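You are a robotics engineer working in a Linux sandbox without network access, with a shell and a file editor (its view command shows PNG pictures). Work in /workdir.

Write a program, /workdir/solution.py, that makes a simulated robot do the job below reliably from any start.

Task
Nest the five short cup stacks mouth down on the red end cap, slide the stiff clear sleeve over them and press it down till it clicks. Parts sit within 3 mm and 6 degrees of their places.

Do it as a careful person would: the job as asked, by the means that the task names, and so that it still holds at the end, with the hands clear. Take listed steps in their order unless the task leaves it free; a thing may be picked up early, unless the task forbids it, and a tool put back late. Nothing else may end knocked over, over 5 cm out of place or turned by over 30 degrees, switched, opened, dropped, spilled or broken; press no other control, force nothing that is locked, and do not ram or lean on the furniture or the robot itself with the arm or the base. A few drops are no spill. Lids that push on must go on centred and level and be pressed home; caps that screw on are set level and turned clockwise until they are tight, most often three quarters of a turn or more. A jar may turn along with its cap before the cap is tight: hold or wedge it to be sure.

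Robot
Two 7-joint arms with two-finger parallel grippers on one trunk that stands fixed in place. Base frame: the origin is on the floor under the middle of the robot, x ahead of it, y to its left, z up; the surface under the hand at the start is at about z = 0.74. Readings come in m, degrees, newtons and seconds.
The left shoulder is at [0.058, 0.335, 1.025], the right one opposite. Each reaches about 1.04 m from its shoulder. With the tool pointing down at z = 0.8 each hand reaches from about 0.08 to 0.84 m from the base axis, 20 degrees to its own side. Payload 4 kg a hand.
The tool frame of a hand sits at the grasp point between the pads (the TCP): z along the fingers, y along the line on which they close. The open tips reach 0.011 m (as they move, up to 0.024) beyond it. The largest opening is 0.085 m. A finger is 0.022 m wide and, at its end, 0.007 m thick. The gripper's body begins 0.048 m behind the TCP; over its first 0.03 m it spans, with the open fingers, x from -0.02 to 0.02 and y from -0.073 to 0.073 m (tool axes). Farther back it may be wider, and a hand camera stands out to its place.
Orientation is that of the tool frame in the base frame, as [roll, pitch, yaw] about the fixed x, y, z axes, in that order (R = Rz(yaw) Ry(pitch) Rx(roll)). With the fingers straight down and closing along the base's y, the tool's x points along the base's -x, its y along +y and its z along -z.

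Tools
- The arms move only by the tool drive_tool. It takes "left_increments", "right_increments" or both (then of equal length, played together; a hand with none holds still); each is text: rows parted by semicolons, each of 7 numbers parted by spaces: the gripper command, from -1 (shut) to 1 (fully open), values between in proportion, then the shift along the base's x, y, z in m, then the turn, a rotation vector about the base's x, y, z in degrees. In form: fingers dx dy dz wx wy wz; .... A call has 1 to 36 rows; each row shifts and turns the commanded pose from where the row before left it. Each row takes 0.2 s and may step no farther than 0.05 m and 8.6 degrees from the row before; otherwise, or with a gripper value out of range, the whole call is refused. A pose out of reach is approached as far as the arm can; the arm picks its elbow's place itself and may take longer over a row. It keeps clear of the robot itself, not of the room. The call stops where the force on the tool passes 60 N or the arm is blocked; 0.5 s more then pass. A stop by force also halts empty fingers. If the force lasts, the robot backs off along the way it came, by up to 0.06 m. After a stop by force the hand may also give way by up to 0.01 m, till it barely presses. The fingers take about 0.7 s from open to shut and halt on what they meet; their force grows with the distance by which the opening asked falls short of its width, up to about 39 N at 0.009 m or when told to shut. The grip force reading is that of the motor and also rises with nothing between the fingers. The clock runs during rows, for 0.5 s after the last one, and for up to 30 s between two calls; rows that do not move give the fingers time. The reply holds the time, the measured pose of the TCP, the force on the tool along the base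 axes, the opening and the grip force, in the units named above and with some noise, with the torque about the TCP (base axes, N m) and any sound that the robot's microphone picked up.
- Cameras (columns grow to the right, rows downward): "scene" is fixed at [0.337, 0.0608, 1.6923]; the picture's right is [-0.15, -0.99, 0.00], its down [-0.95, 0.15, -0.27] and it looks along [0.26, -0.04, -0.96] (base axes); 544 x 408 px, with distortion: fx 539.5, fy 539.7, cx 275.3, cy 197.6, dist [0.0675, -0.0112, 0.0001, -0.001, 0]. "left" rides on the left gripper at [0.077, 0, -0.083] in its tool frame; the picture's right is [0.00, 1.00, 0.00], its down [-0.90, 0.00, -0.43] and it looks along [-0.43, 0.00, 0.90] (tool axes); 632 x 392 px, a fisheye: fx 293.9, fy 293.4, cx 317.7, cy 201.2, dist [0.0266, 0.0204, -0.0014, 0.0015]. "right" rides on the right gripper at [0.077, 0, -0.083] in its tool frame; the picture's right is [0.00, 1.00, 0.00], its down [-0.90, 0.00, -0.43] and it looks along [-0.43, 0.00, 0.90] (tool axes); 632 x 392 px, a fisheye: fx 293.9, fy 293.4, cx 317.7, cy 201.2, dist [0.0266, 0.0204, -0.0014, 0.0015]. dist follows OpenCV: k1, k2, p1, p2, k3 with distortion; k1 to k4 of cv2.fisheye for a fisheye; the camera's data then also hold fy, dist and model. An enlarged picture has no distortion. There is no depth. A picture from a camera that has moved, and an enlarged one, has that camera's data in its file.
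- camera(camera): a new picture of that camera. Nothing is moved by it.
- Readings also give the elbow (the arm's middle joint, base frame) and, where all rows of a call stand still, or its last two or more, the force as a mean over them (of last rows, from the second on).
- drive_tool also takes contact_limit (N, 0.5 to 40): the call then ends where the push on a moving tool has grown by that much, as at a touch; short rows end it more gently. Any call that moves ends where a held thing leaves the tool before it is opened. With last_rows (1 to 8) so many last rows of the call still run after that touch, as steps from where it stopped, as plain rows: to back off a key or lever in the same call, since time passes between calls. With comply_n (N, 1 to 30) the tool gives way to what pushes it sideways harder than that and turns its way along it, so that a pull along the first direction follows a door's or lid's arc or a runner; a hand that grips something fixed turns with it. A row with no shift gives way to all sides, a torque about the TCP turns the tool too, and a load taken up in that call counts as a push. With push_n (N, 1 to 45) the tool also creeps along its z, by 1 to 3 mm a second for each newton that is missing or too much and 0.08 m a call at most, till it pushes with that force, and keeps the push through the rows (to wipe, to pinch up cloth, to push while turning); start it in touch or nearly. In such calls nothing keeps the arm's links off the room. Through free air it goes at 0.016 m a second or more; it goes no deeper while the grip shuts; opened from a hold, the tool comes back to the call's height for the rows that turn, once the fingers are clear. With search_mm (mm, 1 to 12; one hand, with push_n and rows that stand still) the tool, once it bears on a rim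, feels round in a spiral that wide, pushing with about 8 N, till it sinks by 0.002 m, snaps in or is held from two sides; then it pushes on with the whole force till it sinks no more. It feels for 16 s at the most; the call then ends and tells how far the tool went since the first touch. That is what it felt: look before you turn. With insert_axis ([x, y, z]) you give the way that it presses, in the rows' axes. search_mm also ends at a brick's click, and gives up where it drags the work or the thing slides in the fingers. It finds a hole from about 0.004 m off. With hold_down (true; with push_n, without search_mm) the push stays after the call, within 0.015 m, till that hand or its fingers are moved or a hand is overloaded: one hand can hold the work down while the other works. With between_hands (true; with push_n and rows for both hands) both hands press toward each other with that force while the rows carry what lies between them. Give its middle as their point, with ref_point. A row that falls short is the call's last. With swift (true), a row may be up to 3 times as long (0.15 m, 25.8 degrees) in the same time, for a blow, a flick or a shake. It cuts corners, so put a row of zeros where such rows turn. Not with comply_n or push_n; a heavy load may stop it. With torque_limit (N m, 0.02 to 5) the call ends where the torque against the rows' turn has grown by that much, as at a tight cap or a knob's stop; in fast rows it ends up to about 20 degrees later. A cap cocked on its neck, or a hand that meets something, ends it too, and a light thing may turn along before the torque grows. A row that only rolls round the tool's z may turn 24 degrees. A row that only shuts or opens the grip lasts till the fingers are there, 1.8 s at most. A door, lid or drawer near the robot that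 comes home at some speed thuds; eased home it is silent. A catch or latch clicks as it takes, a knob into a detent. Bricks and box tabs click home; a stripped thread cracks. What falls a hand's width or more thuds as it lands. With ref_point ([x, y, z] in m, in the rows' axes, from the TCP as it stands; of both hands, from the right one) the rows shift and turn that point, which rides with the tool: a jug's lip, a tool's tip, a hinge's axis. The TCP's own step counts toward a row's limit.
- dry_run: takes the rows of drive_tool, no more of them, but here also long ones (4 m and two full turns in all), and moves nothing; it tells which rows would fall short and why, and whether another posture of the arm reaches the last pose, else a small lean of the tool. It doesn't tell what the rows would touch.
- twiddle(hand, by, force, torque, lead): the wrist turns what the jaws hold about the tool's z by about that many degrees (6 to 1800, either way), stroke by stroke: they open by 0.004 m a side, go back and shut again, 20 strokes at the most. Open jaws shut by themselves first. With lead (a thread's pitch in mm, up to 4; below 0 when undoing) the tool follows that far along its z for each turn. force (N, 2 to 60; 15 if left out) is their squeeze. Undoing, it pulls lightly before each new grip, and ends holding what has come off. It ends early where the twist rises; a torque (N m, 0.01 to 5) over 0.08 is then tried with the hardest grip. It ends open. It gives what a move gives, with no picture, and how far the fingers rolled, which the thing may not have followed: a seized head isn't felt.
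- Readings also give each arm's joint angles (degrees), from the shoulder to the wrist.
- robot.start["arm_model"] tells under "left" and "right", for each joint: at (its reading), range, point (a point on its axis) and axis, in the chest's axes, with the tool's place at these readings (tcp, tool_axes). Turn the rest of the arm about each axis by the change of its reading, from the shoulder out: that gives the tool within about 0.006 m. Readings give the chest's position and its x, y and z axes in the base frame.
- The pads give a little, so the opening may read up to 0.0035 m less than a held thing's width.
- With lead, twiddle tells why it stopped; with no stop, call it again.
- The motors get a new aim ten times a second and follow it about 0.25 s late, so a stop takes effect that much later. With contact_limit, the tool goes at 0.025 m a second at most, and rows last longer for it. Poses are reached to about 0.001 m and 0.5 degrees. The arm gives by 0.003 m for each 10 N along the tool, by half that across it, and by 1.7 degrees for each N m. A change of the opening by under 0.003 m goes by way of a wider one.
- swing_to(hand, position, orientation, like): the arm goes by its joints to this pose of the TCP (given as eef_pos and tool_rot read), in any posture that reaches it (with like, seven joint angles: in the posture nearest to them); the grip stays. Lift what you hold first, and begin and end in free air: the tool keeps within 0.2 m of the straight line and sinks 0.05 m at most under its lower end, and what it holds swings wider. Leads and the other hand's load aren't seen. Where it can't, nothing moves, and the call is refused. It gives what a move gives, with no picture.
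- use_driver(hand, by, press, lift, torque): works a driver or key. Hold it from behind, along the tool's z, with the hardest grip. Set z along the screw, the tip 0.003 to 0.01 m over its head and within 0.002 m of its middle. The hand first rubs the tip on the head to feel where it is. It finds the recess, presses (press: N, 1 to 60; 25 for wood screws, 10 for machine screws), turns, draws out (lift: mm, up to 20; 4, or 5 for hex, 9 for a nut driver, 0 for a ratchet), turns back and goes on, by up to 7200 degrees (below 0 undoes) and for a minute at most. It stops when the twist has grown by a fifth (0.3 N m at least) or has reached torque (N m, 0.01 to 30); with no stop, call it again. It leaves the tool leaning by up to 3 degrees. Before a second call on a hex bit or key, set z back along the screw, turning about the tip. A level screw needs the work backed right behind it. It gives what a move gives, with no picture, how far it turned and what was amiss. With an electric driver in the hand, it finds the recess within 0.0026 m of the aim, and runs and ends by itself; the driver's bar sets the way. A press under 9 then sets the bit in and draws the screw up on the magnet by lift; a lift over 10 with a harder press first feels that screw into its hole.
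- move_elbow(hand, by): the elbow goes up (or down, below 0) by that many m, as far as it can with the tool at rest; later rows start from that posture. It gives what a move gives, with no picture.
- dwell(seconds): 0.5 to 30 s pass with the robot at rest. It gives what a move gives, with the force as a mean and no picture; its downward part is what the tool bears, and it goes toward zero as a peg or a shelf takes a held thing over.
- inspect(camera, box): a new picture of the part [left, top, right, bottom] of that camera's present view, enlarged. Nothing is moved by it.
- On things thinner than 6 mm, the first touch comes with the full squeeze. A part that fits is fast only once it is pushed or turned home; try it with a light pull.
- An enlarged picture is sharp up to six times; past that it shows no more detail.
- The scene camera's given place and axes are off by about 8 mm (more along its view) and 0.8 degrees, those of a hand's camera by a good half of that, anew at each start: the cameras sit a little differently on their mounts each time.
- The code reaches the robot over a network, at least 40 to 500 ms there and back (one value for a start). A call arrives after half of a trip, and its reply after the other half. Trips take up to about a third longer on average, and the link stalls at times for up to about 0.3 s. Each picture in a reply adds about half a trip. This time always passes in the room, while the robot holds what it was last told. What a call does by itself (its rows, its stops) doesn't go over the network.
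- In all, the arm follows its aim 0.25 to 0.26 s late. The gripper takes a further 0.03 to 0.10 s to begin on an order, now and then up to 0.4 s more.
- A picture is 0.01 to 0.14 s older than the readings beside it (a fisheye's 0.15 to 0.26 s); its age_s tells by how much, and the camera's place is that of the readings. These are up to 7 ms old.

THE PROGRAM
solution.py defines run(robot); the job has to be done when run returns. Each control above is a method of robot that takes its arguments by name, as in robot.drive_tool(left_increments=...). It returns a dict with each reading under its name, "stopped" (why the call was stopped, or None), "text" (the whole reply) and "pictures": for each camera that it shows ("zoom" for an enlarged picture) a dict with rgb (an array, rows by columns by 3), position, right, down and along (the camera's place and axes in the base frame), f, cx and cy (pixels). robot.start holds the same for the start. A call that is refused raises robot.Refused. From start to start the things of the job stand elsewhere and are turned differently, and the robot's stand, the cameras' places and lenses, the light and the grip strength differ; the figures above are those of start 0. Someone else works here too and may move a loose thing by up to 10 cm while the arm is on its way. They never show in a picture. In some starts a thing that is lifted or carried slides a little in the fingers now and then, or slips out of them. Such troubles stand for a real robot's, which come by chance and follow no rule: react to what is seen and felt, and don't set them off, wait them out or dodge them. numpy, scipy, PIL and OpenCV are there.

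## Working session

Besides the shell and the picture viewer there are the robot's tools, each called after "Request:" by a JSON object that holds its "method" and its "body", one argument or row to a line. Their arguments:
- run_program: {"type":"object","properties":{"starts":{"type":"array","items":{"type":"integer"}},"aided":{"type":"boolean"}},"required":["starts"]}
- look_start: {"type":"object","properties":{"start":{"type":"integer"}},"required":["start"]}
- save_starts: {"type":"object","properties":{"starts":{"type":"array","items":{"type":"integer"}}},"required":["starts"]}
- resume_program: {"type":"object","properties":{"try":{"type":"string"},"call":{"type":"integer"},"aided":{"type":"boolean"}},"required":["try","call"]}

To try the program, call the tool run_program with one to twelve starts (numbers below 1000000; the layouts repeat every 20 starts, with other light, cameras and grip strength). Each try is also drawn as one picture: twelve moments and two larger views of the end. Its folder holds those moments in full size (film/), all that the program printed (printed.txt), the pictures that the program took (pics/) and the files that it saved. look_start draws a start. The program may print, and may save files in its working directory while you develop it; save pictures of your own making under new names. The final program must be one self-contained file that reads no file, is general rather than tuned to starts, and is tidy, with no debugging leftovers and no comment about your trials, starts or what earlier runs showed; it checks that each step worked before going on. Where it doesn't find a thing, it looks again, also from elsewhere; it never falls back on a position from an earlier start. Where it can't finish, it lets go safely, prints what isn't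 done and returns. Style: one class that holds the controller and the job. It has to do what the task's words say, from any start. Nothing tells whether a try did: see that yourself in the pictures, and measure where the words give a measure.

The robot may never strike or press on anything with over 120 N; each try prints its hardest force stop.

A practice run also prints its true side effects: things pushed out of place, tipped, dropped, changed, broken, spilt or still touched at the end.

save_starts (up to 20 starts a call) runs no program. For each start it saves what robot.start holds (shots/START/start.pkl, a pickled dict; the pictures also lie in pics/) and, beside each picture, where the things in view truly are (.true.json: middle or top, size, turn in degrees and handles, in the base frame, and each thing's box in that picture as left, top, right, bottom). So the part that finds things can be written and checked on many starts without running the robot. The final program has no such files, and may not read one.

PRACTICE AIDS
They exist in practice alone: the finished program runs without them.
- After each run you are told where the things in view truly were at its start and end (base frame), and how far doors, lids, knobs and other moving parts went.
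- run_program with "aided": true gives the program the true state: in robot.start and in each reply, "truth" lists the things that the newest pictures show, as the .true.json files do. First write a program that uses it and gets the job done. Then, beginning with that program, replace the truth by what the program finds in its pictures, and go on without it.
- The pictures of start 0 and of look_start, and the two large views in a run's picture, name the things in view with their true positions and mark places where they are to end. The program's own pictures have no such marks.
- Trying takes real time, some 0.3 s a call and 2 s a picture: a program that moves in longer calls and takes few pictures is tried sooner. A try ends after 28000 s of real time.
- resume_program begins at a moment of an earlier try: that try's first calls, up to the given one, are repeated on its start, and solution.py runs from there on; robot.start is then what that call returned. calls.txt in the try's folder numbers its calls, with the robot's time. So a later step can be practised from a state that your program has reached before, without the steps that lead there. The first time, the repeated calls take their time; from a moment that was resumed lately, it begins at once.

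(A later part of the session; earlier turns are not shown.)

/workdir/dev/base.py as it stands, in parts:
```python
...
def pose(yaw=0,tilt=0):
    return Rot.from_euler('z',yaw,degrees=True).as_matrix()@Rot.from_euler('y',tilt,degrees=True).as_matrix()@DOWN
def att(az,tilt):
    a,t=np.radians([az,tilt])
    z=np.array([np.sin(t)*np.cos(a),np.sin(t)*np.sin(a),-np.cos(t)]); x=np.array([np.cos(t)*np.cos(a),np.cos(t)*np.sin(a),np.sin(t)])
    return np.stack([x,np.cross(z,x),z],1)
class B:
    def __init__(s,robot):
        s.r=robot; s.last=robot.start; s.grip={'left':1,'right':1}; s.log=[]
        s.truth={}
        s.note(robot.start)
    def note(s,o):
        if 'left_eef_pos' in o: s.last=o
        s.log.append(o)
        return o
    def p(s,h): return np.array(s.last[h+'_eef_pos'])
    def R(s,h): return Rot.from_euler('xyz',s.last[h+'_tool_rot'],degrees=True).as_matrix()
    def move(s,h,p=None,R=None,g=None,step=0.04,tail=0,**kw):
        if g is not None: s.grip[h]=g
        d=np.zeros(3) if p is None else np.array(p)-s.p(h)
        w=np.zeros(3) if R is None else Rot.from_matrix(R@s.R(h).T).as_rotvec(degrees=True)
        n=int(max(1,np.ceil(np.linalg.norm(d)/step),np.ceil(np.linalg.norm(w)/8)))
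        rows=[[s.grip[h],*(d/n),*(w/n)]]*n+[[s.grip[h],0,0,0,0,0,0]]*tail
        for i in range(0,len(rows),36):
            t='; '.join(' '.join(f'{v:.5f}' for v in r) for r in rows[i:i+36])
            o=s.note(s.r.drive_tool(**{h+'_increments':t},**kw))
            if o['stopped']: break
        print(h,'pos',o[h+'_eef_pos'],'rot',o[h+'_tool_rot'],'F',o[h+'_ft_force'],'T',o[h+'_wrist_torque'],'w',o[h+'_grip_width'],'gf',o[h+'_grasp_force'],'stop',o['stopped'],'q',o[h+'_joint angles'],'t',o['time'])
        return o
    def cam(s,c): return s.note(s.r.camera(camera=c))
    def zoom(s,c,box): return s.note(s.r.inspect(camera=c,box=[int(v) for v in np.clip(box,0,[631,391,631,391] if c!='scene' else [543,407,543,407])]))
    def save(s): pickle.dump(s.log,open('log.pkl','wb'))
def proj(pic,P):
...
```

```bash
cd /workdir; cut -c1-60,110-250 runs/004_start0/printed.txt | head -34; cat > dev/mont.py <<'EOF'
import cv2,glob,numpy as np,sys
def mont(ims,cols,w,out):
    ims=[cv2.imread(x) if isinstance(x,str) else x for x in ims]
    ims=[cv2.resize(i,(w,int(i.shape[0]*w/i.shape[1])),interpolation=cv2.INTER_AREA) for i in ims]
    H=max(i.shape[0] for i in ims)
    ims=[np.pad(i,((0,H-i.shape[0]),(0,0),(0,0))) for i in ims]
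    while len(ims)%cols: ims.append(ims[0]*0)
    cv2.imwrite(out,np.vstack([np.hstack(ims[i:i+cols]) for i in range(0,len(ims),cols)]))
if __name__=='__main__':
    mont(sys.argv[3:],int(sys.argv[1]),int(sys.argv[2]),'/workdir/dev/a.png')
EOF
python3 - <<'EOF'
import sys; sys.path.insert(0,'dev')
from base import *; from mont import mont
l=pickle.load(open('runs/004_start0/log.pkl','rb'))
ims=[]
for o in l:
    if 'right_eef_pos' in o: last=o
    if 'zoom' in o.get('pictures',{}):
        pic=o['pictures']['zoom']; im=((pic['rgb'][:,:,::-1]/255.)**0.55*255).astype(np.uint8).copy()
        p=np.array(last['right_eef_pos']); R=Rot.from_euler('xyz',last['right_tool_rot'],degrees=True).as_matrix()
        ax=0 if abs(R[1,1])>0.7 else 1
        for a in np.arange(-0.1,0.101,0.02):
            for z in np.arange(-0.3,0.03,0.02):
                v=np.zeros(3); v[ax]=a; v[2]=z
                u=proj(pic,p+R@v)[0]; cv2.circle(im,tuple(int(x) for x in u),3 if abs(a)<1e-6 or abs(z*10-round(z*10))<1e-6 else 1,(0,0,255),-1)
        ims.append(im)
mont(ims,3,600,'dev/a.png')
EOF
```

```text
left pos [0.4207, 0.2507, 1.0491] rot [-180.0, 0.3, -179.9] 3 gf 0.0 stop None q [-42.0, 26.7, -80.2, 94.8, 26.9, 81.0, 138.5] t 1.1
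right pos [0.4008, -0.1522, 1.0507] rot [-179.9, 0.1, -180.052 gf 0.0 stop None q [-11.3, 17.1, -51.2, 92.2, 13.8, 77.1, 138.2] t 2.2
left pos [0.4201, 0.2502, 1.0504] rot [179.9, 0.0, -90.2] F gf 0.1 stop None q [-30.0, 15.5, -54.0, 94.6, 12.7, 76.6, 64.2] t 5.6
left pos [0.4197, 0.2496, 1.0504] rot [-179.9, 0.0, 0.3] F [ gf 0.1 stop None q [-18.2, 11.9, -37.5, 95.1, 7.5, 75.6, -20.9] t 8.7
right pos [0.3997, -0.1511, 1.051] rot [-179.9, -0.1, 90.1] 2 gf 0.1 stop None q [1.5, 13.6, -32.8, 92.5, 7.4, 76.2, 54.6] t 11.8
right pos [0.3995, -0.1503, 1.0501] rot [-179.8, -0.1, -0.1]0852 gf 0.1 stop None q [12.7, 11.8, -18.4, 93.2, 3.7, 75.5, -31.8] t 15.0
right pos [0.4519, -0.1513, 1.0216] rot [179.7, 0.4, 0.1] F gf 0.1 stop None q [12.2, 19.5, -17.0, 88.2, 5.9, 73.6, -29.9] t 16.3
left pos [0.4496, 0.1501, 0.9797] rot [-178.0, -80.3, -91.8]3 gf 0.2 stop None q [-58.6, 73.5, -71.3, 112.9, -21.4, 40.6, 114.8] t 20.2
left pos [0.4514, 0.1513, 0.9796] rot [0.4, -65.3, 89.6] F [f 0.1 stop None q [-58.4, 107.5, -72.4, 106.6, -23.1, 50.7, 130.2] t 21.9
right pos [0.4474, -0.1488, 1.0177] rot [179.7, 0.1, 90.0] F gf 0.0 stop None q [-1.0, 21.8, -37.1, 89.6, 13.8, 73.0, 51.8] t 25.8
right pos [0.4472, -0.1488, 1.0181] rot [179.7, 0.1, 89.9] Ff 0.0 stop None q [-0.9, 21.7, -37.0, 89.6, 13.8, 73.0, 51.7] t 28.5
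right pos [0.4472, -0.1488, 1.0181] rot [179.7, 0.1, 89.9] F5 gf 0.0 stop None q [-0.9, 21.7, -37.0, 89.6, 13.8, 73.0, 51.7] t 31.1
right pos [0.4472, -0.1488, 1.0181] rot [179.7, 0.1, 89.9] Fgf 31.1 stop None q [-0.9, 21.7, -37.0, 89.6, 13.8, 73.0, 51.7] t 34.0
right pos [0.4503, -0.1501, 1.021] rot [-179.9, -0.2, 0.1] Ff 31.4 stop None q [12.0, 18.9, -17.3, 89.3, 5.8, 72.4, -30.1] t 37.8
right pos [0.4506, -0.3001, 1.0225] rot [-179.9, -30.2, 0.0] gf 0.0 stop None q [-2.0, -4.9, -8.1, 124.1, 4.7, 30.8, -9.6] t 40.1
left pos [0.5999, 0.1008, 1.0007] rot [179.8, -40.2, -19.9] gf 0.0 stop None q [-24.1, 49.7, -86.9, 106.3, -89.8, -58.8, 108.2] t 43.5
left pos [0.5998, 0.1004, 1.0009] rot [179.8, -40.3, -20.0] f 0.0 stop None q [-24.2, 49.8, -87.0, 106.4, -89.6, -58.7, 108.1] t 44.5
left pos [0.5999, 0.1002, 0.9998] rot [-179.7, -39.7, -20.3]3 gf 0.0 stop None q [-23.7, 49.7, -86.7, 105.8, -90.4, -59.3, 108.9] t 45.4
left pos [0.599, 0.0997, 1.0004] rot [179.7, -40.3, -19.9] Fgf 0.0 stop None q [-24.0, 49.6, -86.8, 106.5, -89.6, -58.6, 107.8] t 46.5
left pos [0.6704, -0.0012, 0.9524] rot [-179.4, -39.8, -30.1853 gf 0.1 stop None q [-8.9, 60.9, -78.9, 89.0, -86.1, -55.5, 122.0] t 48.8
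left pos [0.6703, -0.0024, 0.9514] rot [-179.4, -39.8, -30.1853 gf 0.1 stop None q [-8.7, 61.0, -78.8, 89.0, -85.9, -55.5, 121.8] t 50.5
left pos [0.669, -0.0002, 0.9494] rot [179.6, -40.1, -30.1]  gf 0.0 stop None q [-9.8, 61.3, -79.1, 89.9, -85.7, -54.4, 121.9] t 51.4
left pos [0.6704, 0.001, 0.95] rot [-179.8, -39.9, -29.9] F f 0.1 stop None q [-9.4, 61.1, -78.8, 89.6, -85.7, -54.9, 121.7] t 52.4
left pos [0.6702, 0.0017, 0.8996] rot [-179.8, -40.0, -30.0]53 gf 0.0 stop None q [-9.0, 64.8, -75.3, 92.7, -78.5, -52.3, 115.8] t 53.5
left pos [0.6704, 0.0021, 0.8999] rot [-179.8, -39.9, -29.9] gf 0.0 stop None q [-9.0, 64.8, -75.4, 92.6, -78.6, -52.4, 115.9] t 54.5
left pos [0.6701, -0.0001, 0.8999] rot [179.6, -40.1, -30.0]53 gf 0.2 stop None q [-9.2, 65.0, -75.6, 92.7, -78.7, -51.7, 116.3] t 55.4
left pos [0.6703, -0.0002, 0.8997] rot [-180.0, -40.0, -30.0853 gf 0.1 stop None q [-8.8, 64.9, -75.3, 92.5, -78.7, -52.2, 115.9] t 56.4
left pos [0.5994, 0.1, 0.9983] rot [179.8, -40.2, -19.9] F [0.1 stop None q [-23.9, 50.0, -86.8, 106.6, -89.2, -58.9, 107.6] t 58.7
left pos [0.5994, 0.1, 0.9983] rot [179.8, -40.1, -19.9] F [f 0.1 stop None q [-23.9, 50.0, -86.8, 106.5, -89.4, -58.9, 107.8] t 59.7
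left pos [0.6004, 0.0998, 1.0] rot [-179.5, -40.0, -20.4] F f 0.1 stop None q [-23.5, 49.7, -86.7, 106.0, -89.8, -59.4, 108.4] t 60.6
left pos [0.5996, 0.1, 1.0002] rot [179.8, -40.1, -19.9] F [0 stop None q [-24.0, 49.8, -86.9, 106.3, -89.7, -58.9, 108.1] t 61.5
left pos [0.6694, -0.0013, 0.9519] rot [179.7, -39.5, -29.5]gf 0.1 stop None q [-9.2, 61.5, -79.8, 88.9, -86.1, -56.1, 122.2] t 63.7
left pos [0.6694, -0.0008, 0.9524] rot [179.7, -39.7, -29.5]gf 0.0 stop None q [-9.3, 61.5, -79.8, 89.1, -86.0, -55.9, 122.0] t 64.6
left pos [0.6712, 0.0013, 0.95] rot [-179.4, -40.0, -30.6] F3 gf 0.1 stop None q [-9.5, 61.6, -79.5, 89.5, -85.2, -55.5, 122.3] t 65.6
```

View /workdir/dev/a.png

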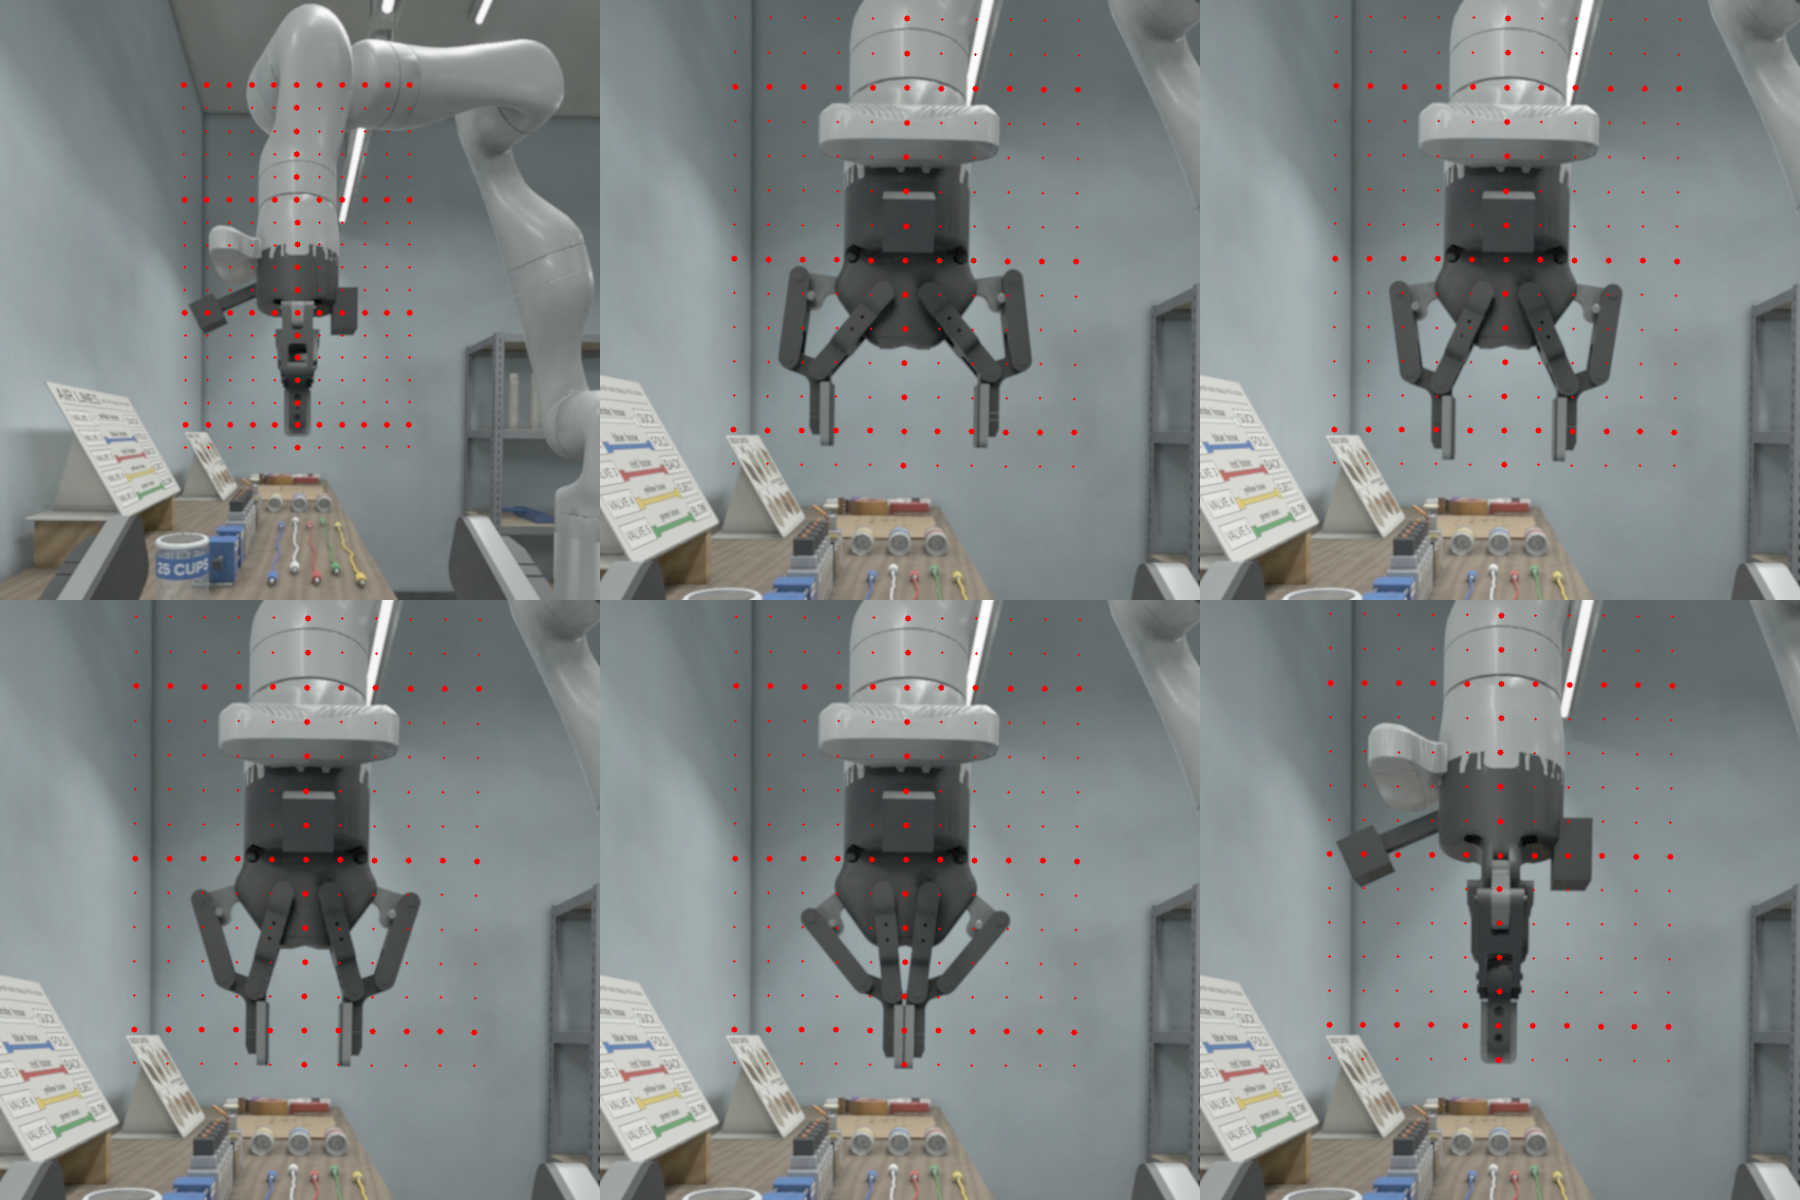

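```bash
cd /workdir; python3 - <<'EOF'
s=open('/workdir/dev/base.py').read()
s=s.replace("        s.truth={}\n","        s.sum={h:np.array(robot.start[h+'_eef_pos']) for h in ('left','right')}\n")
s=s.replace("        for i in range(0,len(rows),36):","        s.sum[h]=s.sum[h]+d\n        for i in range(0,len(rows),36):")
s=s.replace("'q',o[h+'_joint angles'],'t',o['time'])","'drift',np.round((s.p(h)-s.sum[h])*1000,1),[ (k,o[k]) for k in o if 'sound' in k or 'mean' in k or 'heard' in k])")
open('/workdir/dev/base.py','w').write(s)
EOF
cat dev/base.py > solution.py; cat >> solution.py <<'EOF'
def run(robot):
    b=B(robot)
    def z(c,P,half):
        o=b.cam(c); pic=o['pictures'][c]
        u,v=proj(pic,P)[0]
        o=b.zoom(c,[u-half,v-half,u+half,v+half])
    def tr(name):
        o=b.cam('scene'); return [t for t in o['truth'] if name in t['name']]
    T=robot.start['truth']
    cups=[np.array(t['centre'][:2]) for t in T if 'five' in t['name']]
    cap=[np.array(t['centre'][:2]) for t in T if 'end cap' in t['name']][0]
    sl=[np.array(t['centre'][:2]) for t in T if 'clear' in t['name']][0]
    b.move('left',[0.42,0.25,1.05],pose(90)); b.move('left',None,att(0,0))
    b.move('right',[0.40,-0.3,1.05],pose(-90)); b.move('right',None,att(0,0))
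    def az(h,p):
        d=p[:2]-np.array([0.058,0.335 if h=='left' else -0.335]); return np.degrees(np.arctan2(d[1],d[0]))
    def G(w): return w/0.085*2-1
    def fine(h,p,R):
        for i in range(3):
            b.move(h,p,R,step=0.02)
            if np.linalg.norm(b.p(h)-p)<0.0008: break
    cups.sort(key=lambda c:np.linalg.norm(c-cap))
    h='left'
    for k,c in enumerate(cups):
        print('cup',k)
        R=att(az(h,c),38)
        b.move(h,[*b.p(h)[:2],0.97])
        b.move(h,[*c,0.97],R,g=G(0.066))
        fine(h,[*c,0.85],R)
        if k==0: z(h,[*c,0.79],70)
        fine(h,[*c,0.79],R)
        for w in ((0.040,0.036,0.033) if k==0 else (0.033,) if k<3 else (0.0,)): b.move(h,g=G(w),tail=3)
        if k==0: z(h,[*c,0.79],120)
        top=0.751+0.067+0.02*(k-1) if k else 0.765
        b.move(h,[*c,max(top,0.81)+0.05+0.015],R,step=0.02)
        R=att(az(h,cap),38)
        b.move(h,[*cap,max(top,0.81)+0.05+0.015],R,step=0.02)
        fine(h,[*cap,top+0.05+0.008],R)
        z(h,b.p(h),120)
        print([(t['centre'],t['tilt']) for t in b.log[-1]['truth'] if 'five' in t['name']])
        o=b.move(h,[*cap,0.751+0.02*k+0.05-0.01],R,step=0.005,contact_limit=4)
        if k==0: print(o['text'])
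        b.move(h,g=G(0.066),tail=3)
        b.move(h,b.p(h)+[0,0,0.05])
        z(h,[*cap,top],70)
        print([(t['centre'],t['tilt'],t['foot_top_z']) for t in b.log[-1]['truth'] if 'five' in t['name']])
    b.move(h,[0.5,0.3,1.0],att(0,30))
    h='right'
    R=att(az(h,sl),42)
    b.move(h,[*sl,0.97],R,g=1)
    z(h,[*sl,0.87],90)
    fine(h,[*sl,0.875],R)
    b.move(h,g=G(0.045),tail=3)
    z(h,b.p(h),140)
    b.move(h,[*sl,1.05],R,step=0.02)
    R=att(az(h,cap),42)
    b.move(h,[*cap,1.05],R,step=0.02)
    fine(h,[*cap,1.045],R)
    z(h,b.p(h),140)
    print([(t['centre'],t['tilt'],t['foot_top_z']) for t in b.log[-1]['truth'] if 'clear' in t['name']])
    b.save()
    for zz in (1.0,0.97,0.93,0.90,0.88):
        o=b.move(h,[*cap,zz],R,step=0.005,contact_limit=6)
        if o['stopped']: break
    print(o['text'])
    z(h,b.p(h),140)
    print([(t['centre'],t['tilt'],t['foot_top_z']) for t in b.log[-1]['truth'] if 'clear' in t['name'] or 'five' in t['name'] or 'cap' in t['name']])
    b.move(h,g=1,tail=3)
    b.move(h,[*cap,0.96],att(az(h,cap),25),g=1)
    z(h,[*cap,0.9],100)
    print([(t['centre'],t['tilt'],t['foot_top_z']) for t in b.log[-1]['truth'] if 'clear' in t['name'] or 'five' in t['name'] or 'cap' in t['name']])
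    b.move(h,g=-1,tail=3)
    R=att(az(h,cap),25)
    tip=R@np.array([-0.009,0,0.023])
    fine(h,np.array([*cap,0.925])-tip,R)
    for lim in (5,8,10,10):
        o=b.move(h,b.p(h)-[0,0,0.02],R,step=0.002,contact_limit=lim); print(o['text'][-200:])
        if 'click' in o['text']: print(o['text']); break
    b.move(h,b.p(h)+[0,0,0.05])
    z(h,[*cap,0.9],100)
    print([(t['centre'],t['tilt'],t['foot_top_z']) for t in b.log[-1]['truth'] if 'clear' in t['name'] or 'five' in t['name'] or 'cap' in t['name']])
    b.save()
EOF
```

```text
(no output)
```

Request:
{"method": "run_program", "body": {
  "starts": [0],
  "aided": true
}}

```text
start 0: the program ran to its end; ended at 202 s after 142 calls; force stops 0; side effects: none; picture: runs/005_start0/film.png
truly, at the start (base frame, m): five-cup stack middle [0.602, 0.177, 0.773], turned 136.0 degrees; five-cup stack middle [0.647, 0.308, 0.773], turned -174.0 degrees; five-cup stack middle [0.711, 0.078, 0.773], turned 66.0 degrees; five-cup stack middle [0.76, 0.278, 0.773], turned -32.0 degrees; five-cup stack middle [0.576, 0.086, 0.773], turned 95.0 degrees; stiff clear sleeve middle [0.574, -0.223, 0.819], turned 109.0 degrees; red scrap tray middle [0.385, 0.49, 0.751], turned -90.0 degrees; red sleeve end cap middle [0.67, -0.015, 0.756], turned -90.0 degrees; brass cone nut middle [0.385, 0.61, 0.861], turned -90.0 degrees; nylon pilot cone middle [0.385, 0.61, 0.835], turned -90.0 degrees
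truly, at the end (base frame, m): five-cup stack middle [0.67, -0.014, 0.827], turned 124.0 degrees; five-cup stack middle [0.67, -0.014, 0.869], turned 169.0 degrees; five-cup stack middle [0.67, -0.015, 0.785], turned 62.0 degrees; five-cup stack middle [0.67, -0.014, 0.848], turned -63.0 degrees; five-cup stack middle [0.67, -0.015, 0.806], turned 86.0 degrees; stiff clear sleeve middle [0.67, -0.015, 0.831], turned 125.0 degrees; red sleeve end cap middle [0.67, -0.015, 0.756], turned -91.0 degrees; sleeving leaflet middle [0.868, -0.027, 0.873], turned -91.0 degrees; red scrap tray middle [0.385, 0.49, 0.751], turned -90.0 degrees; curling punch leaflet middle [0.653, 0.65, 0.873], turned -90.0 degrees
686, -0.0152, 0.9365] rot [180.0, -25.2, 27.6] F [0.4, -0.4, 1.0] T [-0.03, 0.01, -0.03] w 0.0001 gf 28.6 stop stopped in row 11 (right hand): the force on the tool changed by as much as was asked; the commanded pose now lies on the row's line, as far along as the tool got drift [-0.1 -0.4 12.5] []
0], [0.0, 1.0, 0.0], [0.0, 0.0, 1.0]]
stopped in row 11 (right hand): the force on the tool changed by as much as was asked; the commanded pose now lies on the row's line, as far along as the tool got
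right pos [0.668, -0.0156, 0.9361] rot [180.0, -25.2, 27.6] F [0.2, -0.5, 1.4] T [-0.02, 0.0, 0.01] w 0.0001 gf 28.6 stop stopped in row 6 (right hand): the force on the tool changed by as much as was asked; the commanded pose now lies on the row's line, as far along as the tool got drift [-0.7 -0.8 32.1] []
 [0.0, 1.0, 0.0], [-0.0001, 0.0, 1.0]]
stopped in row 6 (right hand): the force on the tool changed by as much as was asked; the commanded pose now lies on the row's line, as far along as the tool got
right pos [0.6684, -0.0154, 0.9361] rot [-179.9, -25.2, 27.6] F [1.0, 0.1, 1.2] T [-0.02, -0.01, 0.01] w 0.0001 gf 28.7 stop stopped in row 7 (right hand): the force on the tool changed by as much as was asked; the commanded pose now lies on the row's line, as far along as the tool got drift [-0.3 -0.6 52.1] []
.0], [0.0, 1.0, 0.0], [0.0, 0.0, 1.0]]
stopped in row 7 (right hand): the force on the tool changed by as much as was asked; the commanded pose now lies on the row's line, as far along as the tool got
right pos [0.6685, -0.0147, 0.9362] rot [179.9, -25.3, 27.6] F [-0.8, 0.3, 2.2] T [0.02, -0.02, -0.01] w 0.0001 gf 28.8 stop stopped in row 7 (right hand): the force on the tool changed by as much as was asked; the commanded pose now lies on the row's line, as far along as the tool got drift [-0.2  0.1 72.2] []
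.0], [0.0, 1.0, 0.0], [0.0, 0.0, 1.0]]
stopped in row 7 (right hand): the force on the tool changed by as much as was asked; the commanded pose now lies on the row's line, as far along as the tool got
right pos [0.667, -0.0144, 0.9841] rot [179.9, -24.7, 27.6] F [0.2, -0.2, -0.2] T [0.01, 0.0, 0.02] w 0.0001 gf 31.3 stop None drift [-1.7  0.4 70.1] []
[([0.67, -0.014, 0.827], 0, [0.794, 0.861]), ([0.67, -0.014, 0.869], 0, [0.836, 0.903]), ([0.67, -0.015, 0.785], 0, [0.752, 0.819]), ([0.67, -0.014, 0.848], 0, [0.815, 0.882]), ([0.67, -0.015, 0.806], 0, [0.773, 0.84]), ([0.67, -0.015, 0.831], 0, [0.752, 0.91]), ([0.67, -0.015, 0.756], 0, [0.748, 0.765])]
```

```bash
cd /workdir; grep -v -E '^(left_|right_|chest|time|\]|\[0|0\]|\.0|stopped| \[)' runs/005_start0/printed.txt | sed -e 's/the force on the tool changed.*got/CONTACT/' -e 's/ T \[[^]]*\]//' -e 's/stop None//' -e 's/ \[\]$//' > /tmp/o.txt; sed -n '5,30p' /tmp/o.txt | cut -c1-200; echo ...; grep -n CONTACT -A1 /tmp/o.txt | cut -c1-200 | head -16; tail -32 /tmp/o.txt | cut -c1-300; grep -i -E 'click|sound' runs/005_start0/printed.txt; python3 dev/mont.py 6 316 runs/005_start0/pics/*zoom.png
```

```text
cup 0
left pos [0.422, 0.2511, 0.9687] rot [179.7, 0.2, -0.4] F [1.5, -0.8, 0.1] w 0.0853 gf 0.0  drift [2.  1.1 0.6]
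left pos [0.7136, 0.0788, 0.9692] rot [179.7, -38.1, -21.0] F [-0.4, 0.5, 0.0] w 0.0661 gf 0.1  drift [ 4.6  1.9 -0.2]
left pos [0.7069, 0.0772, 0.8524] rot [-179.7, -38.2, -21.8] F [-0.5, 0.3, 0.1] w 0.0661 gf 0.1  drift [0.5 1.1 2.2]
left pos [0.7117, 0.0781, 0.8498] rot [-179.8, -37.8, -21.3] F [0.0, 0.1, 0.2] w 0.0661 gf 0.0  drift [1.2 1.2 2. ]
left pos [0.7112, 0.0772, 0.7888] rot [179.5, -38.2, -21.4] F [0.1, 0.0, -0.3] w 0.0661 gf 0.1  drift [1.4 0.4 0.8]
left pos [0.7123, 0.0779, 0.7898] rot [-179.8, -38.1, -21.8] F [0.1, -0.9, 1.3] w 0.0661 gf 0.0  drift [2.7 0.3 0.6]
left pos [0.7104, 0.0781, 0.7898] rot [-179.9, -37.6, -21.2] F [-0.1, 0.5, 0.1] w 0.0661 gf 0.0  drift [2.1 0.4 0.4]
left pos [0.7104, 0.0781, 0.7898] rot [-179.9, -37.6, -21.2] F [-0.7, -0.1, 0.2] w 0.042 gf 3.4  drift [2.1 0.4 0.4] [('left_mean force', [0.05, -0.18, 0.11]), ('right_mean force', [-0.01, 0.0, -0.08]
left pos [0.7104, 0.0781, 0.7899] rot [-179.9, -37.7, -21.2] F [-0.4, -0.2, 0.1] w 0.0397 gf 9.7  drift [2.1 0.4 0.5] [('left_mean force', [-0.14, 0.1, -0.01]), ('right_mean force', [-0.09, -0.11, 0.0
left pos [0.7104, 0.0781, 0.79] rot [-180.0, -37.7, -21.2] F [0.5, -0.2, 0.2] w 0.038 gf 16.2  drift [2.1 0.4 0.6] [('left_mean force', [-0.14, -0.05, 0.33]), ('right_mean force', [0.1, 0.09, -0.15])]
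left pos [0.7111, 0.0797, 0.8738] rot [-179.9, -38.0, -21.8] F [-0.8, -0.1, -0.3] w 0.038 gf 16.5  drift [ 2.2  2.1 -0.6]
left pos [0.6687, -0.0158, 0.877] rot [-179.7, -37.9, -29.6] F [-0.1, 0.3, 0.2] w 0.038 gf 16.6  drift [0.9 1.3 1.4]
left pos [0.6694, -0.0143, 0.8209] rot [179.6, -38.2, -29.7] F [0.4, 0.1, 0.2] w 0.038 gf 16.6  drift [ 0.3  2.  -0.7]
left pos [0.6691, -0.0149, 0.8239] rot [-179.8, -38.0, -30.1] F [0.0, -0.3, -0.1] w 0.038 gf 16.8  drift [-0.6  2.1  0.2]
left pos [0.6701, -0.0161, 0.8229] rot [179.7, -38.2, -29.5] F [-0.2, -1.5, -0.5] w 0.038 gf 16.5  drift [-0.5  1.   0.1]
[([0.602, 0.177, 0.773], 0), ([0.647, 0.308, 0.773], 0), ([0.671, -0.016, 0.806], 0), ([0.76, 0.278, 0.773], 0), ([0.576, 0.086, 0.773], 0)]
left pos [0.6716, -0.0164, 0.8113] rot [179.9, -38.1, -29.6] F [-0.9, 0.5, 0.1] w 0.038 gf 16.6 stop stopped in row 5 (left hand): CONTACT drift [ 1.1 -0.4 20.4]
left joints allow a turn about the tool's z of: [350.0, -350.0]
left pos [0.6707, -0.0164, 0.8115] rot [179.9, -38.1, -29.5] F [0.5, -0.6, 0.1] w 0.0658 gf 0.2  drift [ 0.2 -0.4 20.6] [('left_mean force', [-0.04, 0.1, 0.04]), ('right_mean force', [0.01, 0.11, -0.1
left pos [0.6686, -0.019, 0.861] rot [179.9, -38.1, -29.6] F [-0.8, -0.9, -0.6] w 0.0658 gf 0.0  drift [-1.9 -3.  20.1]
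[([0.602, 0.177, 0.773], 0, [0.74, 0.807]), ([0.647, 0.308, 0.773], 0, [0.74, 0.807]), ([0.67, -0.015, 0.785], 0, [0.752, 0.819]), ([0.76, 0.278, 0.773], 0, [0.74, 0.807]), ([0.576, 0.086, 0.773], 0, 
cup 1
left pos [0.6702, -0.0168, 0.969] rot [179.8, -38.0, -29.5] F [-1.1, -0.2, -1.4] w 0.0658 gf 0.0  drift [-0.3 -0.8 19.1]
left pos [0.5778, 0.0873, 0.9701] rot [-179.8, -38.1, -25.7] F [-0.1, -0.1, 0.2] w 0.0658 gf 0.0  drift [ 1.5  0.5 19.2]
left pos [0.5746, 0.085, 0.8493] rot [-179.8, -38.0, -25.8] F [-0.2, -0.8, -0.1] w 0.0658 gf 0.2  drift [ 0.1 -0.5 18.5]
...
22:left pos [0.6716, -0.0164, 0.8113] rot [179.9, -38.1, -29.6] F [-0.9, 0.5, 0.1] w 0.038 gf 16.6 stop stopped in row 5 (left hand): CONTACT drift [ 1.1 -0.4 20.4]
23-left joints allow a turn about the tool's z of: [350.0, -350.0]
--
40:left pos [0.6725, -0.0141, 0.8398] rot [-179.9, -38.1, -29.7] F [0.2, -0.8, -0.4] w 0.0386 gf 18.2 stop stopped in row 9 (left hand): CONTACT drift [ 0.5  0.5 50.5]
41-left pos [0.6722, -0.0136, 0.8402] rot [-179.9, -38.1, -29.8] F [-0.3, -0.7, 0.7] w 0.0666 gf 0.0  drift [ 0.2  1.  50.9] [('left_mean force', [0.05, -0.2, -0.08]), ('right_mean force', [-0.26, -0.
--
57:left pos [0.6717, -0.0151, 0.8657] rot [-179.5, -38.0, -30.4] F [0.2, 1.0, 0.6] w 0.0379 gf 16.8 stop stopped in row 8 (left hand): CONTACT drift [-1.1  0.6 85.2]
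58-left pos [0.6714, -0.0153, 0.8658] rot [-179.5, -38.0, -30.4] F [-0.2, 0.2, -0.3] w 0.0662 gf 0.0  drift [-1.4  0.4 85.3] [('left_mean force', [-0.25, 0.09, -0.24]), ('right_mean force', [-0.1, -0.
--
77:left pos [0.67, -0.0143, 0.9091] rot [-179.6, -38.3, -29.9] F [0.3, -0.5, 2.3] w 0.0358 gf 35.9 stop stopped in row 4 (left hand): CONTACT drift [  1.2   0.5 143.7]
78-left pos [0.6698, -0.014, 0.909] rot [-179.6, -38.3, -29.8] F [0.1, 0.4, 0.1] w 0.0665 gf 0.0  drift [  1.    0.8 143.6] [('left_mean force', [-0.02, 0.05, 0.26]), ('right_mean force', [-0.07, -0.1
--
94:left pos [0.6705, -0.0162, 0.9313] rot [-179.8, -38.3, -29.5] F [0.7, -1.3, 1.2] w 0.0352 gf 36.8 stop stopped in row 4 (left hand): CONTACT drift [  1.2  -0.4 202.8]
95-left pos [0.6705, -0.0175, 0.9303] rot [-180.0, -37.8, -29.4] F [0.0, -0.4, 0.6] w 0.066 gf 0.1  drift [  1.2  -1.7 201.8] [('left_mean force', [-0.06, 0.04, 0.33]), ('right_mean force', [0.22, 0.2
--
112:right pos [0.6698, -0.0151, 0.8877] rot [-179.9, -42.2, 27.9] F [-0.9, 0.6, 1.6] w 0.0566 gf 37.7 stop stopped in row 4 (right hand): CONTACT drift [-0.1  0.   6.6] [('heard', 'snap')]
[([0.67, -0.016, 0.827], 0, [0.794, 0.861]), ([0.671, -0.016, 0.869], 0, [0.836, 0.903]), ([0.67, -0.015, 0.785], 0, [0.752, 0.819]), ([0.671, -0.016, 0.848], 0, [0.815, 0.882]), ([0.67, -0.015, 0.806], 0, [0.773, 0.84])]
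left pos [0.5008, 0.2978, 0.9973] rot [-180.0, -30.0, 0.3] F [0.0, -0.7, -0.1] w 0.066 gf 0.1  drift [  0.8  -0.6 199.6]
right pos [0.5751, -0.2223, 0.9696] rot [180.0, -41.8, 12.3] F [0.6, 0.4, 0.0] w 0.0852 gf 0.0  drift [ 0.8  0.1 -1.2]
right pos [0.574, -0.2242, 0.8773] rot [179.9, -42.0, 12.4] F [-0.3, -0.2, -0.1] w 0.0852 gf 0.0  drift [ 0.8 -1.1  1.1]
right pos [0.5736, -0.2236, 0.874] rot [180.0, -41.9, 12.3] F [0.2, -0.3, 0.3] w 0.0852 gf 0.0  drift [ 0.4 -1.7  0.1]
right pos [0.5737, -0.2224, 0.8753] rot [-180.0, -42.0, 12.4] F [-0.2, -0.6, 0.4] w 0.0852 gf 0.0  drift [ 0.1 -1.1  0.4]
right pos [0.5739, -0.2224, 0.8754] rot [179.9, -42.4, 12.1] F [0.1, 0.0, 0.1] w 0.0566 gf 37.7  drift [ 0.3 -1.1  0.5] [('left_mean force', [-0.04, -0.04, -0.04]), ('right_mean force', [-0.02, -0.14, 0.21])]
right pos [0.5738, -0.2224, 1.0481] rot [-179.9, -41.9, 11.9] F [0.4, 0.4, 1.5] w 0.0566 gf 37.6  drift [ 0.1 -0.5 -1.4]
right pos [0.6689, -0.0164, 1.0527] rot [-179.6, -42.1, 27.6] F [-0.2, -0.6, 0.0] w 0.0566 gf 38.0  drift [-1.  -1.9  1.3]
right pos [0.6701, -0.0152, 1.0451] rot [179.7, -41.8, 27.5] F [0.1, 0.1, -0.5] w 0.0566 gf 38.3  drift [-0.9 -2.1  1.4]
[([0.67, -0.015, 0.989], 1, [0.909, 1.068])]
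right pos [0.6711, -0.0137, 0.9987] rot [179.8, -41.8, 28.0] F [-0.1, -0.5, 0.0] w 0.0566 gf 38.3  drift [ 0.2 -0.8  0.1]
right pos [0.6693, -0.0149, 0.9689] rot [-179.6, -42.1, 27.6] F [-0.4, -0.2, -0.1] w 0.0566 gf 38.3  drift [-0.5 -0.7 -1. ]
right pos [0.6707, -0.0152, 0.93] rot [-180.0, -42.4, 27.3] F [-0.1, -0.3, -0.2] w 0.0566 gf 37.8  drift [ 0.2 -0.9 -1. ]
right pos [0.6699, -0.014, 0.8999] rot [179.9, -41.8, 27.5] F [-0.8, -0.4, 0.1] w 0.0566 gf 37.5  drift [ 0.1  0.1 -1.1]
right pos [0.6698, -0.0151, 0.8877] rot [-179.9, -42.2, 27.9] F [-0.9, 0.6, 1.6] w 0.0566 gf 37.7 stop stopped in row 4 (right hand): CONTACT drift [-0.1  0.   6.6] [('heard', 'snap')]
right joints allow a turn about the tool's z of: [350.0, -350.0]
heard: snap
[([0.67, -0.015, 0.827], 0, [0.794, 0.861]), ([0.67, -0.015, 0.869], 0, [0.836, 0.903]), ([0.669, -0.015, 0.785], 0, [0.752, 0.819]), ([0.67, -0.015, 0.848], 0, [0.815, 0.882]), ([0.67, -0.015, 0.806], 0, [0.773, 0.84]), ([0.67, -0.015, 0.831], 0, [0.752, 0.91]), ([0.67, -0.015, 0.757], 0, [0.748, 0
right pos [0.6697, -0.0161, 0.8869] rot [179.8, -42.0, 28.0] F [0.1, -0.5, 1.0] w 0.0847 gf 0.0  drift [-0.2 -1.   5.8] [('left_mean force', [0.0, 0.08, 0.23]), ('right_mean force', [0.03, 0.18, 0.23])]
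right pos [0.6698, -0.0153, 0.959] rot [179.8, -25.1, 27.6] F [0.2, -1.0, 0.1] w 0.0847 gf 0.1  drift [-0.4 -1.3  4.8]
[([0.669, -0.015, 0.827], 0, [0.794, 0.861]), ([0.67, -0.015, 0.869], 0, [0.836, 0.903]), ([0.669, -0.015, 0.785], 0, [0.752, 0.819]), ([0.67, -0.015, 0.848], 0, [0.815, 0.882]), ([0.669, -0.015, 0.806], 0, [0.773, 0.84]), ([0.67, -0.015, 0.831], 0, [0.752, 0.91]), ([0.67, -0.015, 0.756], 0, [0.748,
right pos [0.6698, -0.0158, 0.9591] rot [-180.0, -24.8, 27.6] F [-0.9, 0.6, 0.4] w 0.0001 gf 30.9  drift [-0.4 -1.8  4.9] [('left_mean force', [-0.07, -0.13, -0.08]), ('right_mean force', [-0.01, -0.11, 0.03])]
right pos [0.6685, -0.0141, 0.9505] rot [179.8, -25.1, 27.7] F [-0.1, -0.3, 0.0] w 0.0001 gf 31.2  drift [-0.5 -0.2  5.8]
right pos [0.669, -0.0165, 0.9495] rot [-179.6, -25.1, 27.4] F [0.9, -1.8, -0.4] w 0.0001 gf 31.4  drift [-0.1 -1.   5.6]
right pos [0.6687, -0.0153, 0.9508] rot [179.8, -24.8, 27.7] F [-0.1, 0.2, 0.0] w 0.0001 gf 31.5  drift [-0.  -0.5  6.8]
right pos [0.6686, -0.0152, 0.9365] rot [180.0, -25.2, 27.6] F [0.4, -0.4, 1.0] w 0.0001 gf 28.6 stop stopped in row 11 (right hand): CONTACT drift [-0.1 -0.4 12.5]
right pos [0.668, -0.0156, 0.9361] rot [180.0, -25.2, 27.6] F [0.2, -0.5, 1.4] w 0.0001 gf 28.6 stop stopped in row 6 (right hand): CONTACT drift [-0.7 -0.8 32.1]
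right pos [0.6684, -0.0154, 0.9361] rot [-179.9, -25.2, 27.6] F [1.0, 0.1, 1.2] w 0.0001 gf 28.7 stop stopped in row 7 (right hand): CONTACT drift [-0.3 -0.6 52.1]
right pos [0.6685, -0.0147, 0.9362] rot [179.9, -25.3, 27.6] F [-0.8, 0.3, 2.2] w 0.0001 gf 28.8 stop stopped in row 7 (right hand): CONTACT drift [-0.2  0.1 72.2]
right pos [0.667, -0.0144, 0.9841] rot [179.9, -24.7, 27.6] F [0.2, -0.2, -0.2] w 0.0001 gf 31.3  drift [-1.7  0.4 70.1]
[([0.67, -0.014, 0.827], 0, [0.794, 0.861]), ([0.67, -0.014, 0.869], 0, [0.836, 0.903]), ([0.67, -0.015, 0.785], 0, [0.752, 0.819]), ([0.67, -0.014, 0.848], 0, [0.815, 0.882]), ([0.67, -0.015, 0.806], 0, [0.773, 0.84]), ([0.67, -0.015, 0.831], 0, [0.752, 0.91]), ([0.67, -0.015, 0.756], 0, [0.748, 0.
```

View /workdir/dev/a.png

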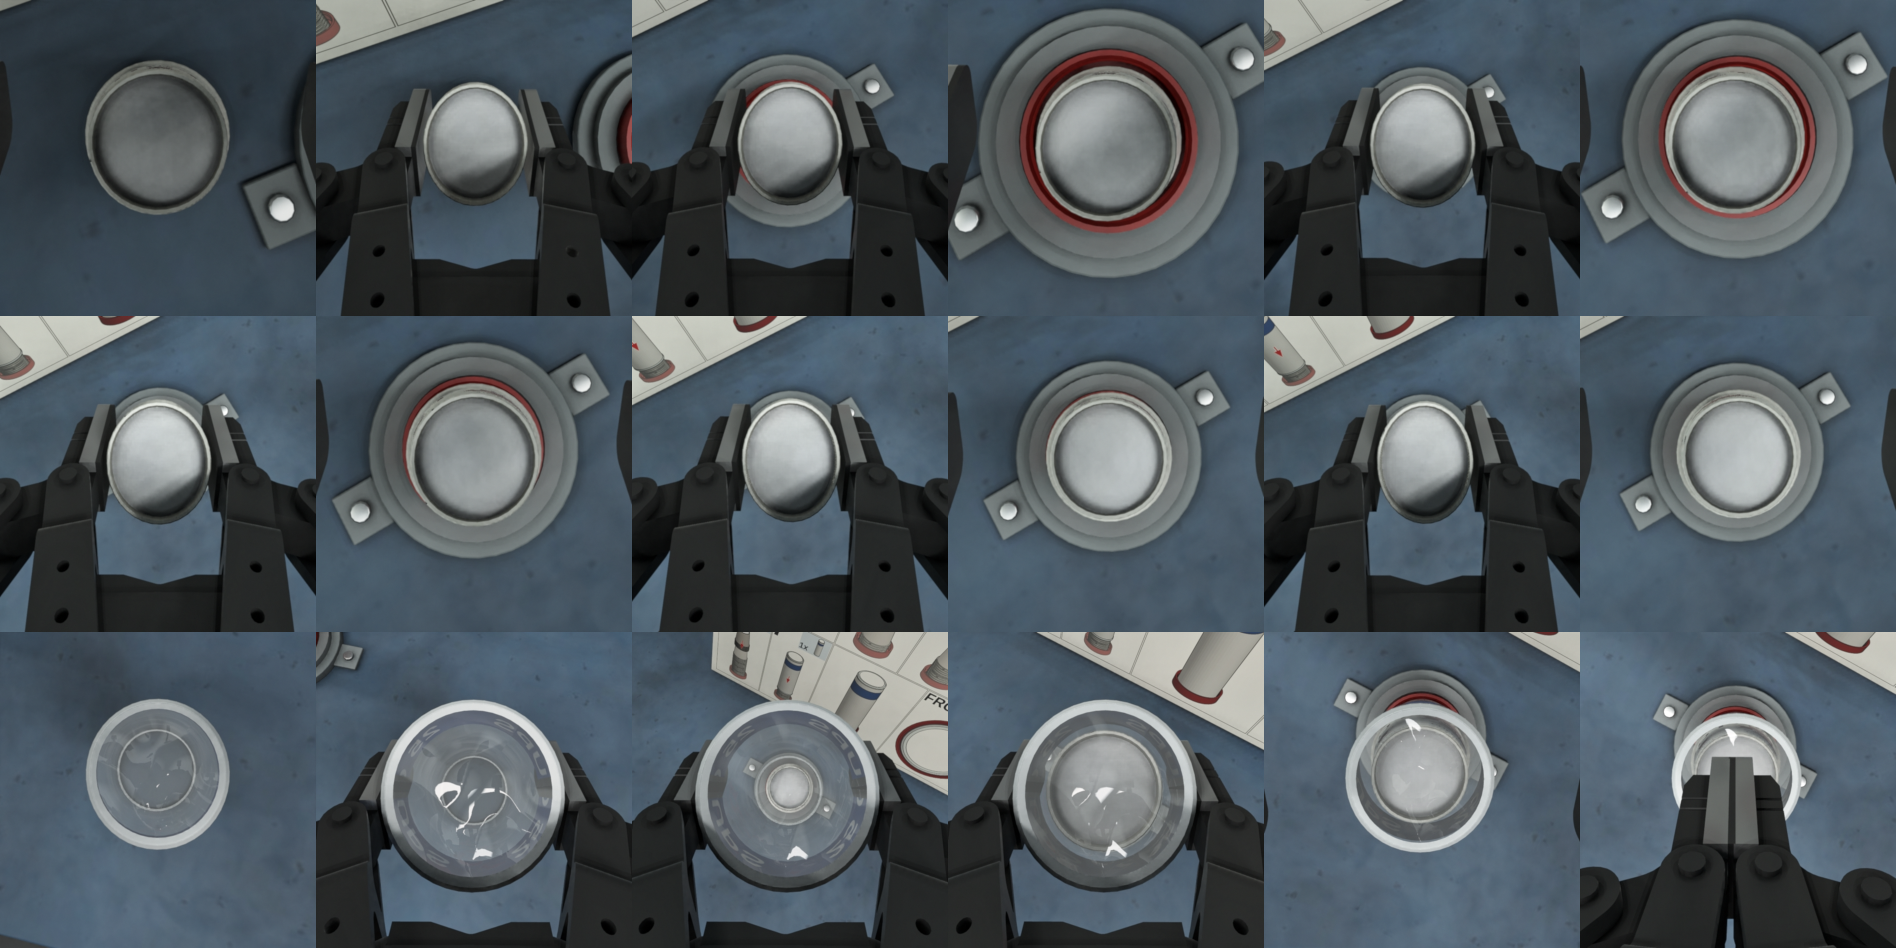

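```bash
cd /workdir; sed -e "s/^        print(h,'pos'/        if s.verbose or o['stopped'] and 'as much as' not in o['stopped'] or 'heard' in o: print(h,'pos'/" -e "s/^class B:/class B:\n    verbose=False/" dev/base.py > solution.py; cat >> solution.py <<'EOF'
def run(robot):
    b=B(robot)
    def z(c,P,half):
        o=b.cam(c); pic=o['pictures'][c]
        u,v=proj(pic,P)[0]
        o=b.zoom(c,[u-half,v-half,u+half,v+half])
    def near(name,p):
        L=[t for t in b.log[-1]['truth'] if name in t['name']]
        if not L: return None
        return min(L,key=lambda t:np.linalg.norm(np.array(t['centre'])-p))
    T=robot.start['truth']
    cups=[np.array(t['centre'][:2]) for t in T if 'five' in t['name']]
    cap=[np.array(t['centre'][:2]) for t in T if 'end cap' in t['name']][0]
    sl=[np.array(t['centre'][:2]) for t in T if 'clear' in t['name']][0]
    b.move('left',[0.42,0.3,1.05],pose(90)); b.move('left',None,att(0,0))
    b.move('right',[0.40,-0.3,1.05],pose(-90)); b.move('right',None,att(0,0))
    def az(h,p):
        d=p[:2]-np.array([0.058,0.335 if h=='left' else -0.335]); return np.degrees(np.arctan2(d[1],d[0]))
    def G(w): return w/0.085*2-1
    def fine(h,p,R):
        for i in range(2):
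            b.move(h,p,R,step=0.02)
            if np.linalg.norm(b.p(h)-p)<0.0015: break
    def rep(tag,h,name):
        b.cam(h)
        t=near(name,b.p(h))
        if t is None: print(tag,'unseen'); return None
        d=np.array(t['centre'])-b.p(h); R=b.R(h); f=np.cross(R[:,1],[0,0,1.]); f/=np.linalg.norm(f)
        print('  ',tag,'t',b.last['time'],'rel',np.round([-d@f*1000,d@R[:,1]*1000,d[2]*1000]),'tilt',t['tilt'],'w',b.last[h+'_grip_width'],'gf',b.last[h+'_grasp_force'],'z',t['foot_top_z'],'tcp z',b.p(h)[2])
        return t
    def fetch(h,name,c,zg,wopen,wshut,zc,tilt):
        for i in range(3):
            R=att(az(h,c),tilt)
            b.move(h,[*b.p(h)[:2],0.97])
            b.move(h,[*c,0.97],R,g=G(wopen))
            t=near(name,[*c,0.78]) if b.cam(h) else None
            if np.linalg.norm(t['centre'][:2]-c)>0.003: print('MOVED while high',c,t,b.last['time']); c=np.array(t['centre'][:2]); continue
            ok=True
            for zz in (zg+0.06,zg+0.03,zg):
                fine(h,[*c,zz],R)
                t=near(name,[*c,0.78]) if b.cam(h) else None
                if np.linalg.norm(t['centre'][:2]-c)>0.003: print('MOVED at',zz,c,t,b.last['time']); c=np.array(t['centre'][:2]); ok=False; break
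            if ok: break
        b.move(h,g=G(wshut),tail=3); rep('grip',h,name)
        b.move(h,[*c,zc],R,step=0.02); t=rep('lift',h,name)
        R=att(az(h,cap),tilt)
        if b.last[h+'_grasp_force']<1.5: z(h,t['centre'],100); return None
        b.move(h,[*cap,zc],R,step=0.02); t=rep('over',h,name)
        if b.last[h+'_grasp_force']<1.5: z(h,t['centre'],100); return None
        return R
    cups.sort(key=lambda c:np.linalg.norm(c-cap))
    h='left'
    for k,c in enumerate(cups):
        h2='left' if c[1]>-0.1 else 'right'
        if h2!=h: b.move(h,[*b.p(h)[:2],0.97]);b.move(h,[0.42,0.3 if h=='left' else -0.3,1.05],att(0,10))
        h=h2
        print('cup',k,h)
        top=0.752+0.067+0.021*(k-1) if k else 0.765
        R=fetch(h,'five',c,0.79,0.066,0.038,max(top,0.81 if h=='left' else 0.9)+0.065,38)
        if R is None: print('LOST',[(t['centre'],t['tilt']) for t in b.log[-1]['truth'] if 'five' in t['name']]); b.save(); return
        fine(h,[*cap,top+0.05+0.008],R); rep('above',h,'five')
        o=b.move(h,[*cap,0.752+0.021*k+0.05-0.002],R,step=0.005,contact_limit=3); rep('down',h,'five')
        b.move(h,g=G(0.066),tail=3)
        b.move(h,b.p(h)+[0,0,0.05]); rep('left',h,'five')
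    if h=='left': b.move(h,[*b.p(h)[:2],0.97]); b.move(h,[0.5,0.3,1.0],att(0,30))
    h='right'
    print('sleeve')
    R=fetch(h,'clear',sl,0.875,0.085,0.05,1.05,42)
    if R is None: print('LOST',[(t['centre'],t['tilt']) for t in b.log[-1]['truth'] if 'clear' in t['name']]); b.save(); return
    fine(h,[*cap,1.045],R); rep('above',h,'clear')
    o=b.move(h,[*cap,0.88],R,step=0.005,contact_limit=6); rep('down',h,'clear')
    b.move(h,g=1,tail=3)
    b.move(h,b.p(h)+[0,0,0.05]); rep('left',h,'clear')
    b.save()
EOF
```

```text
(no output)
```

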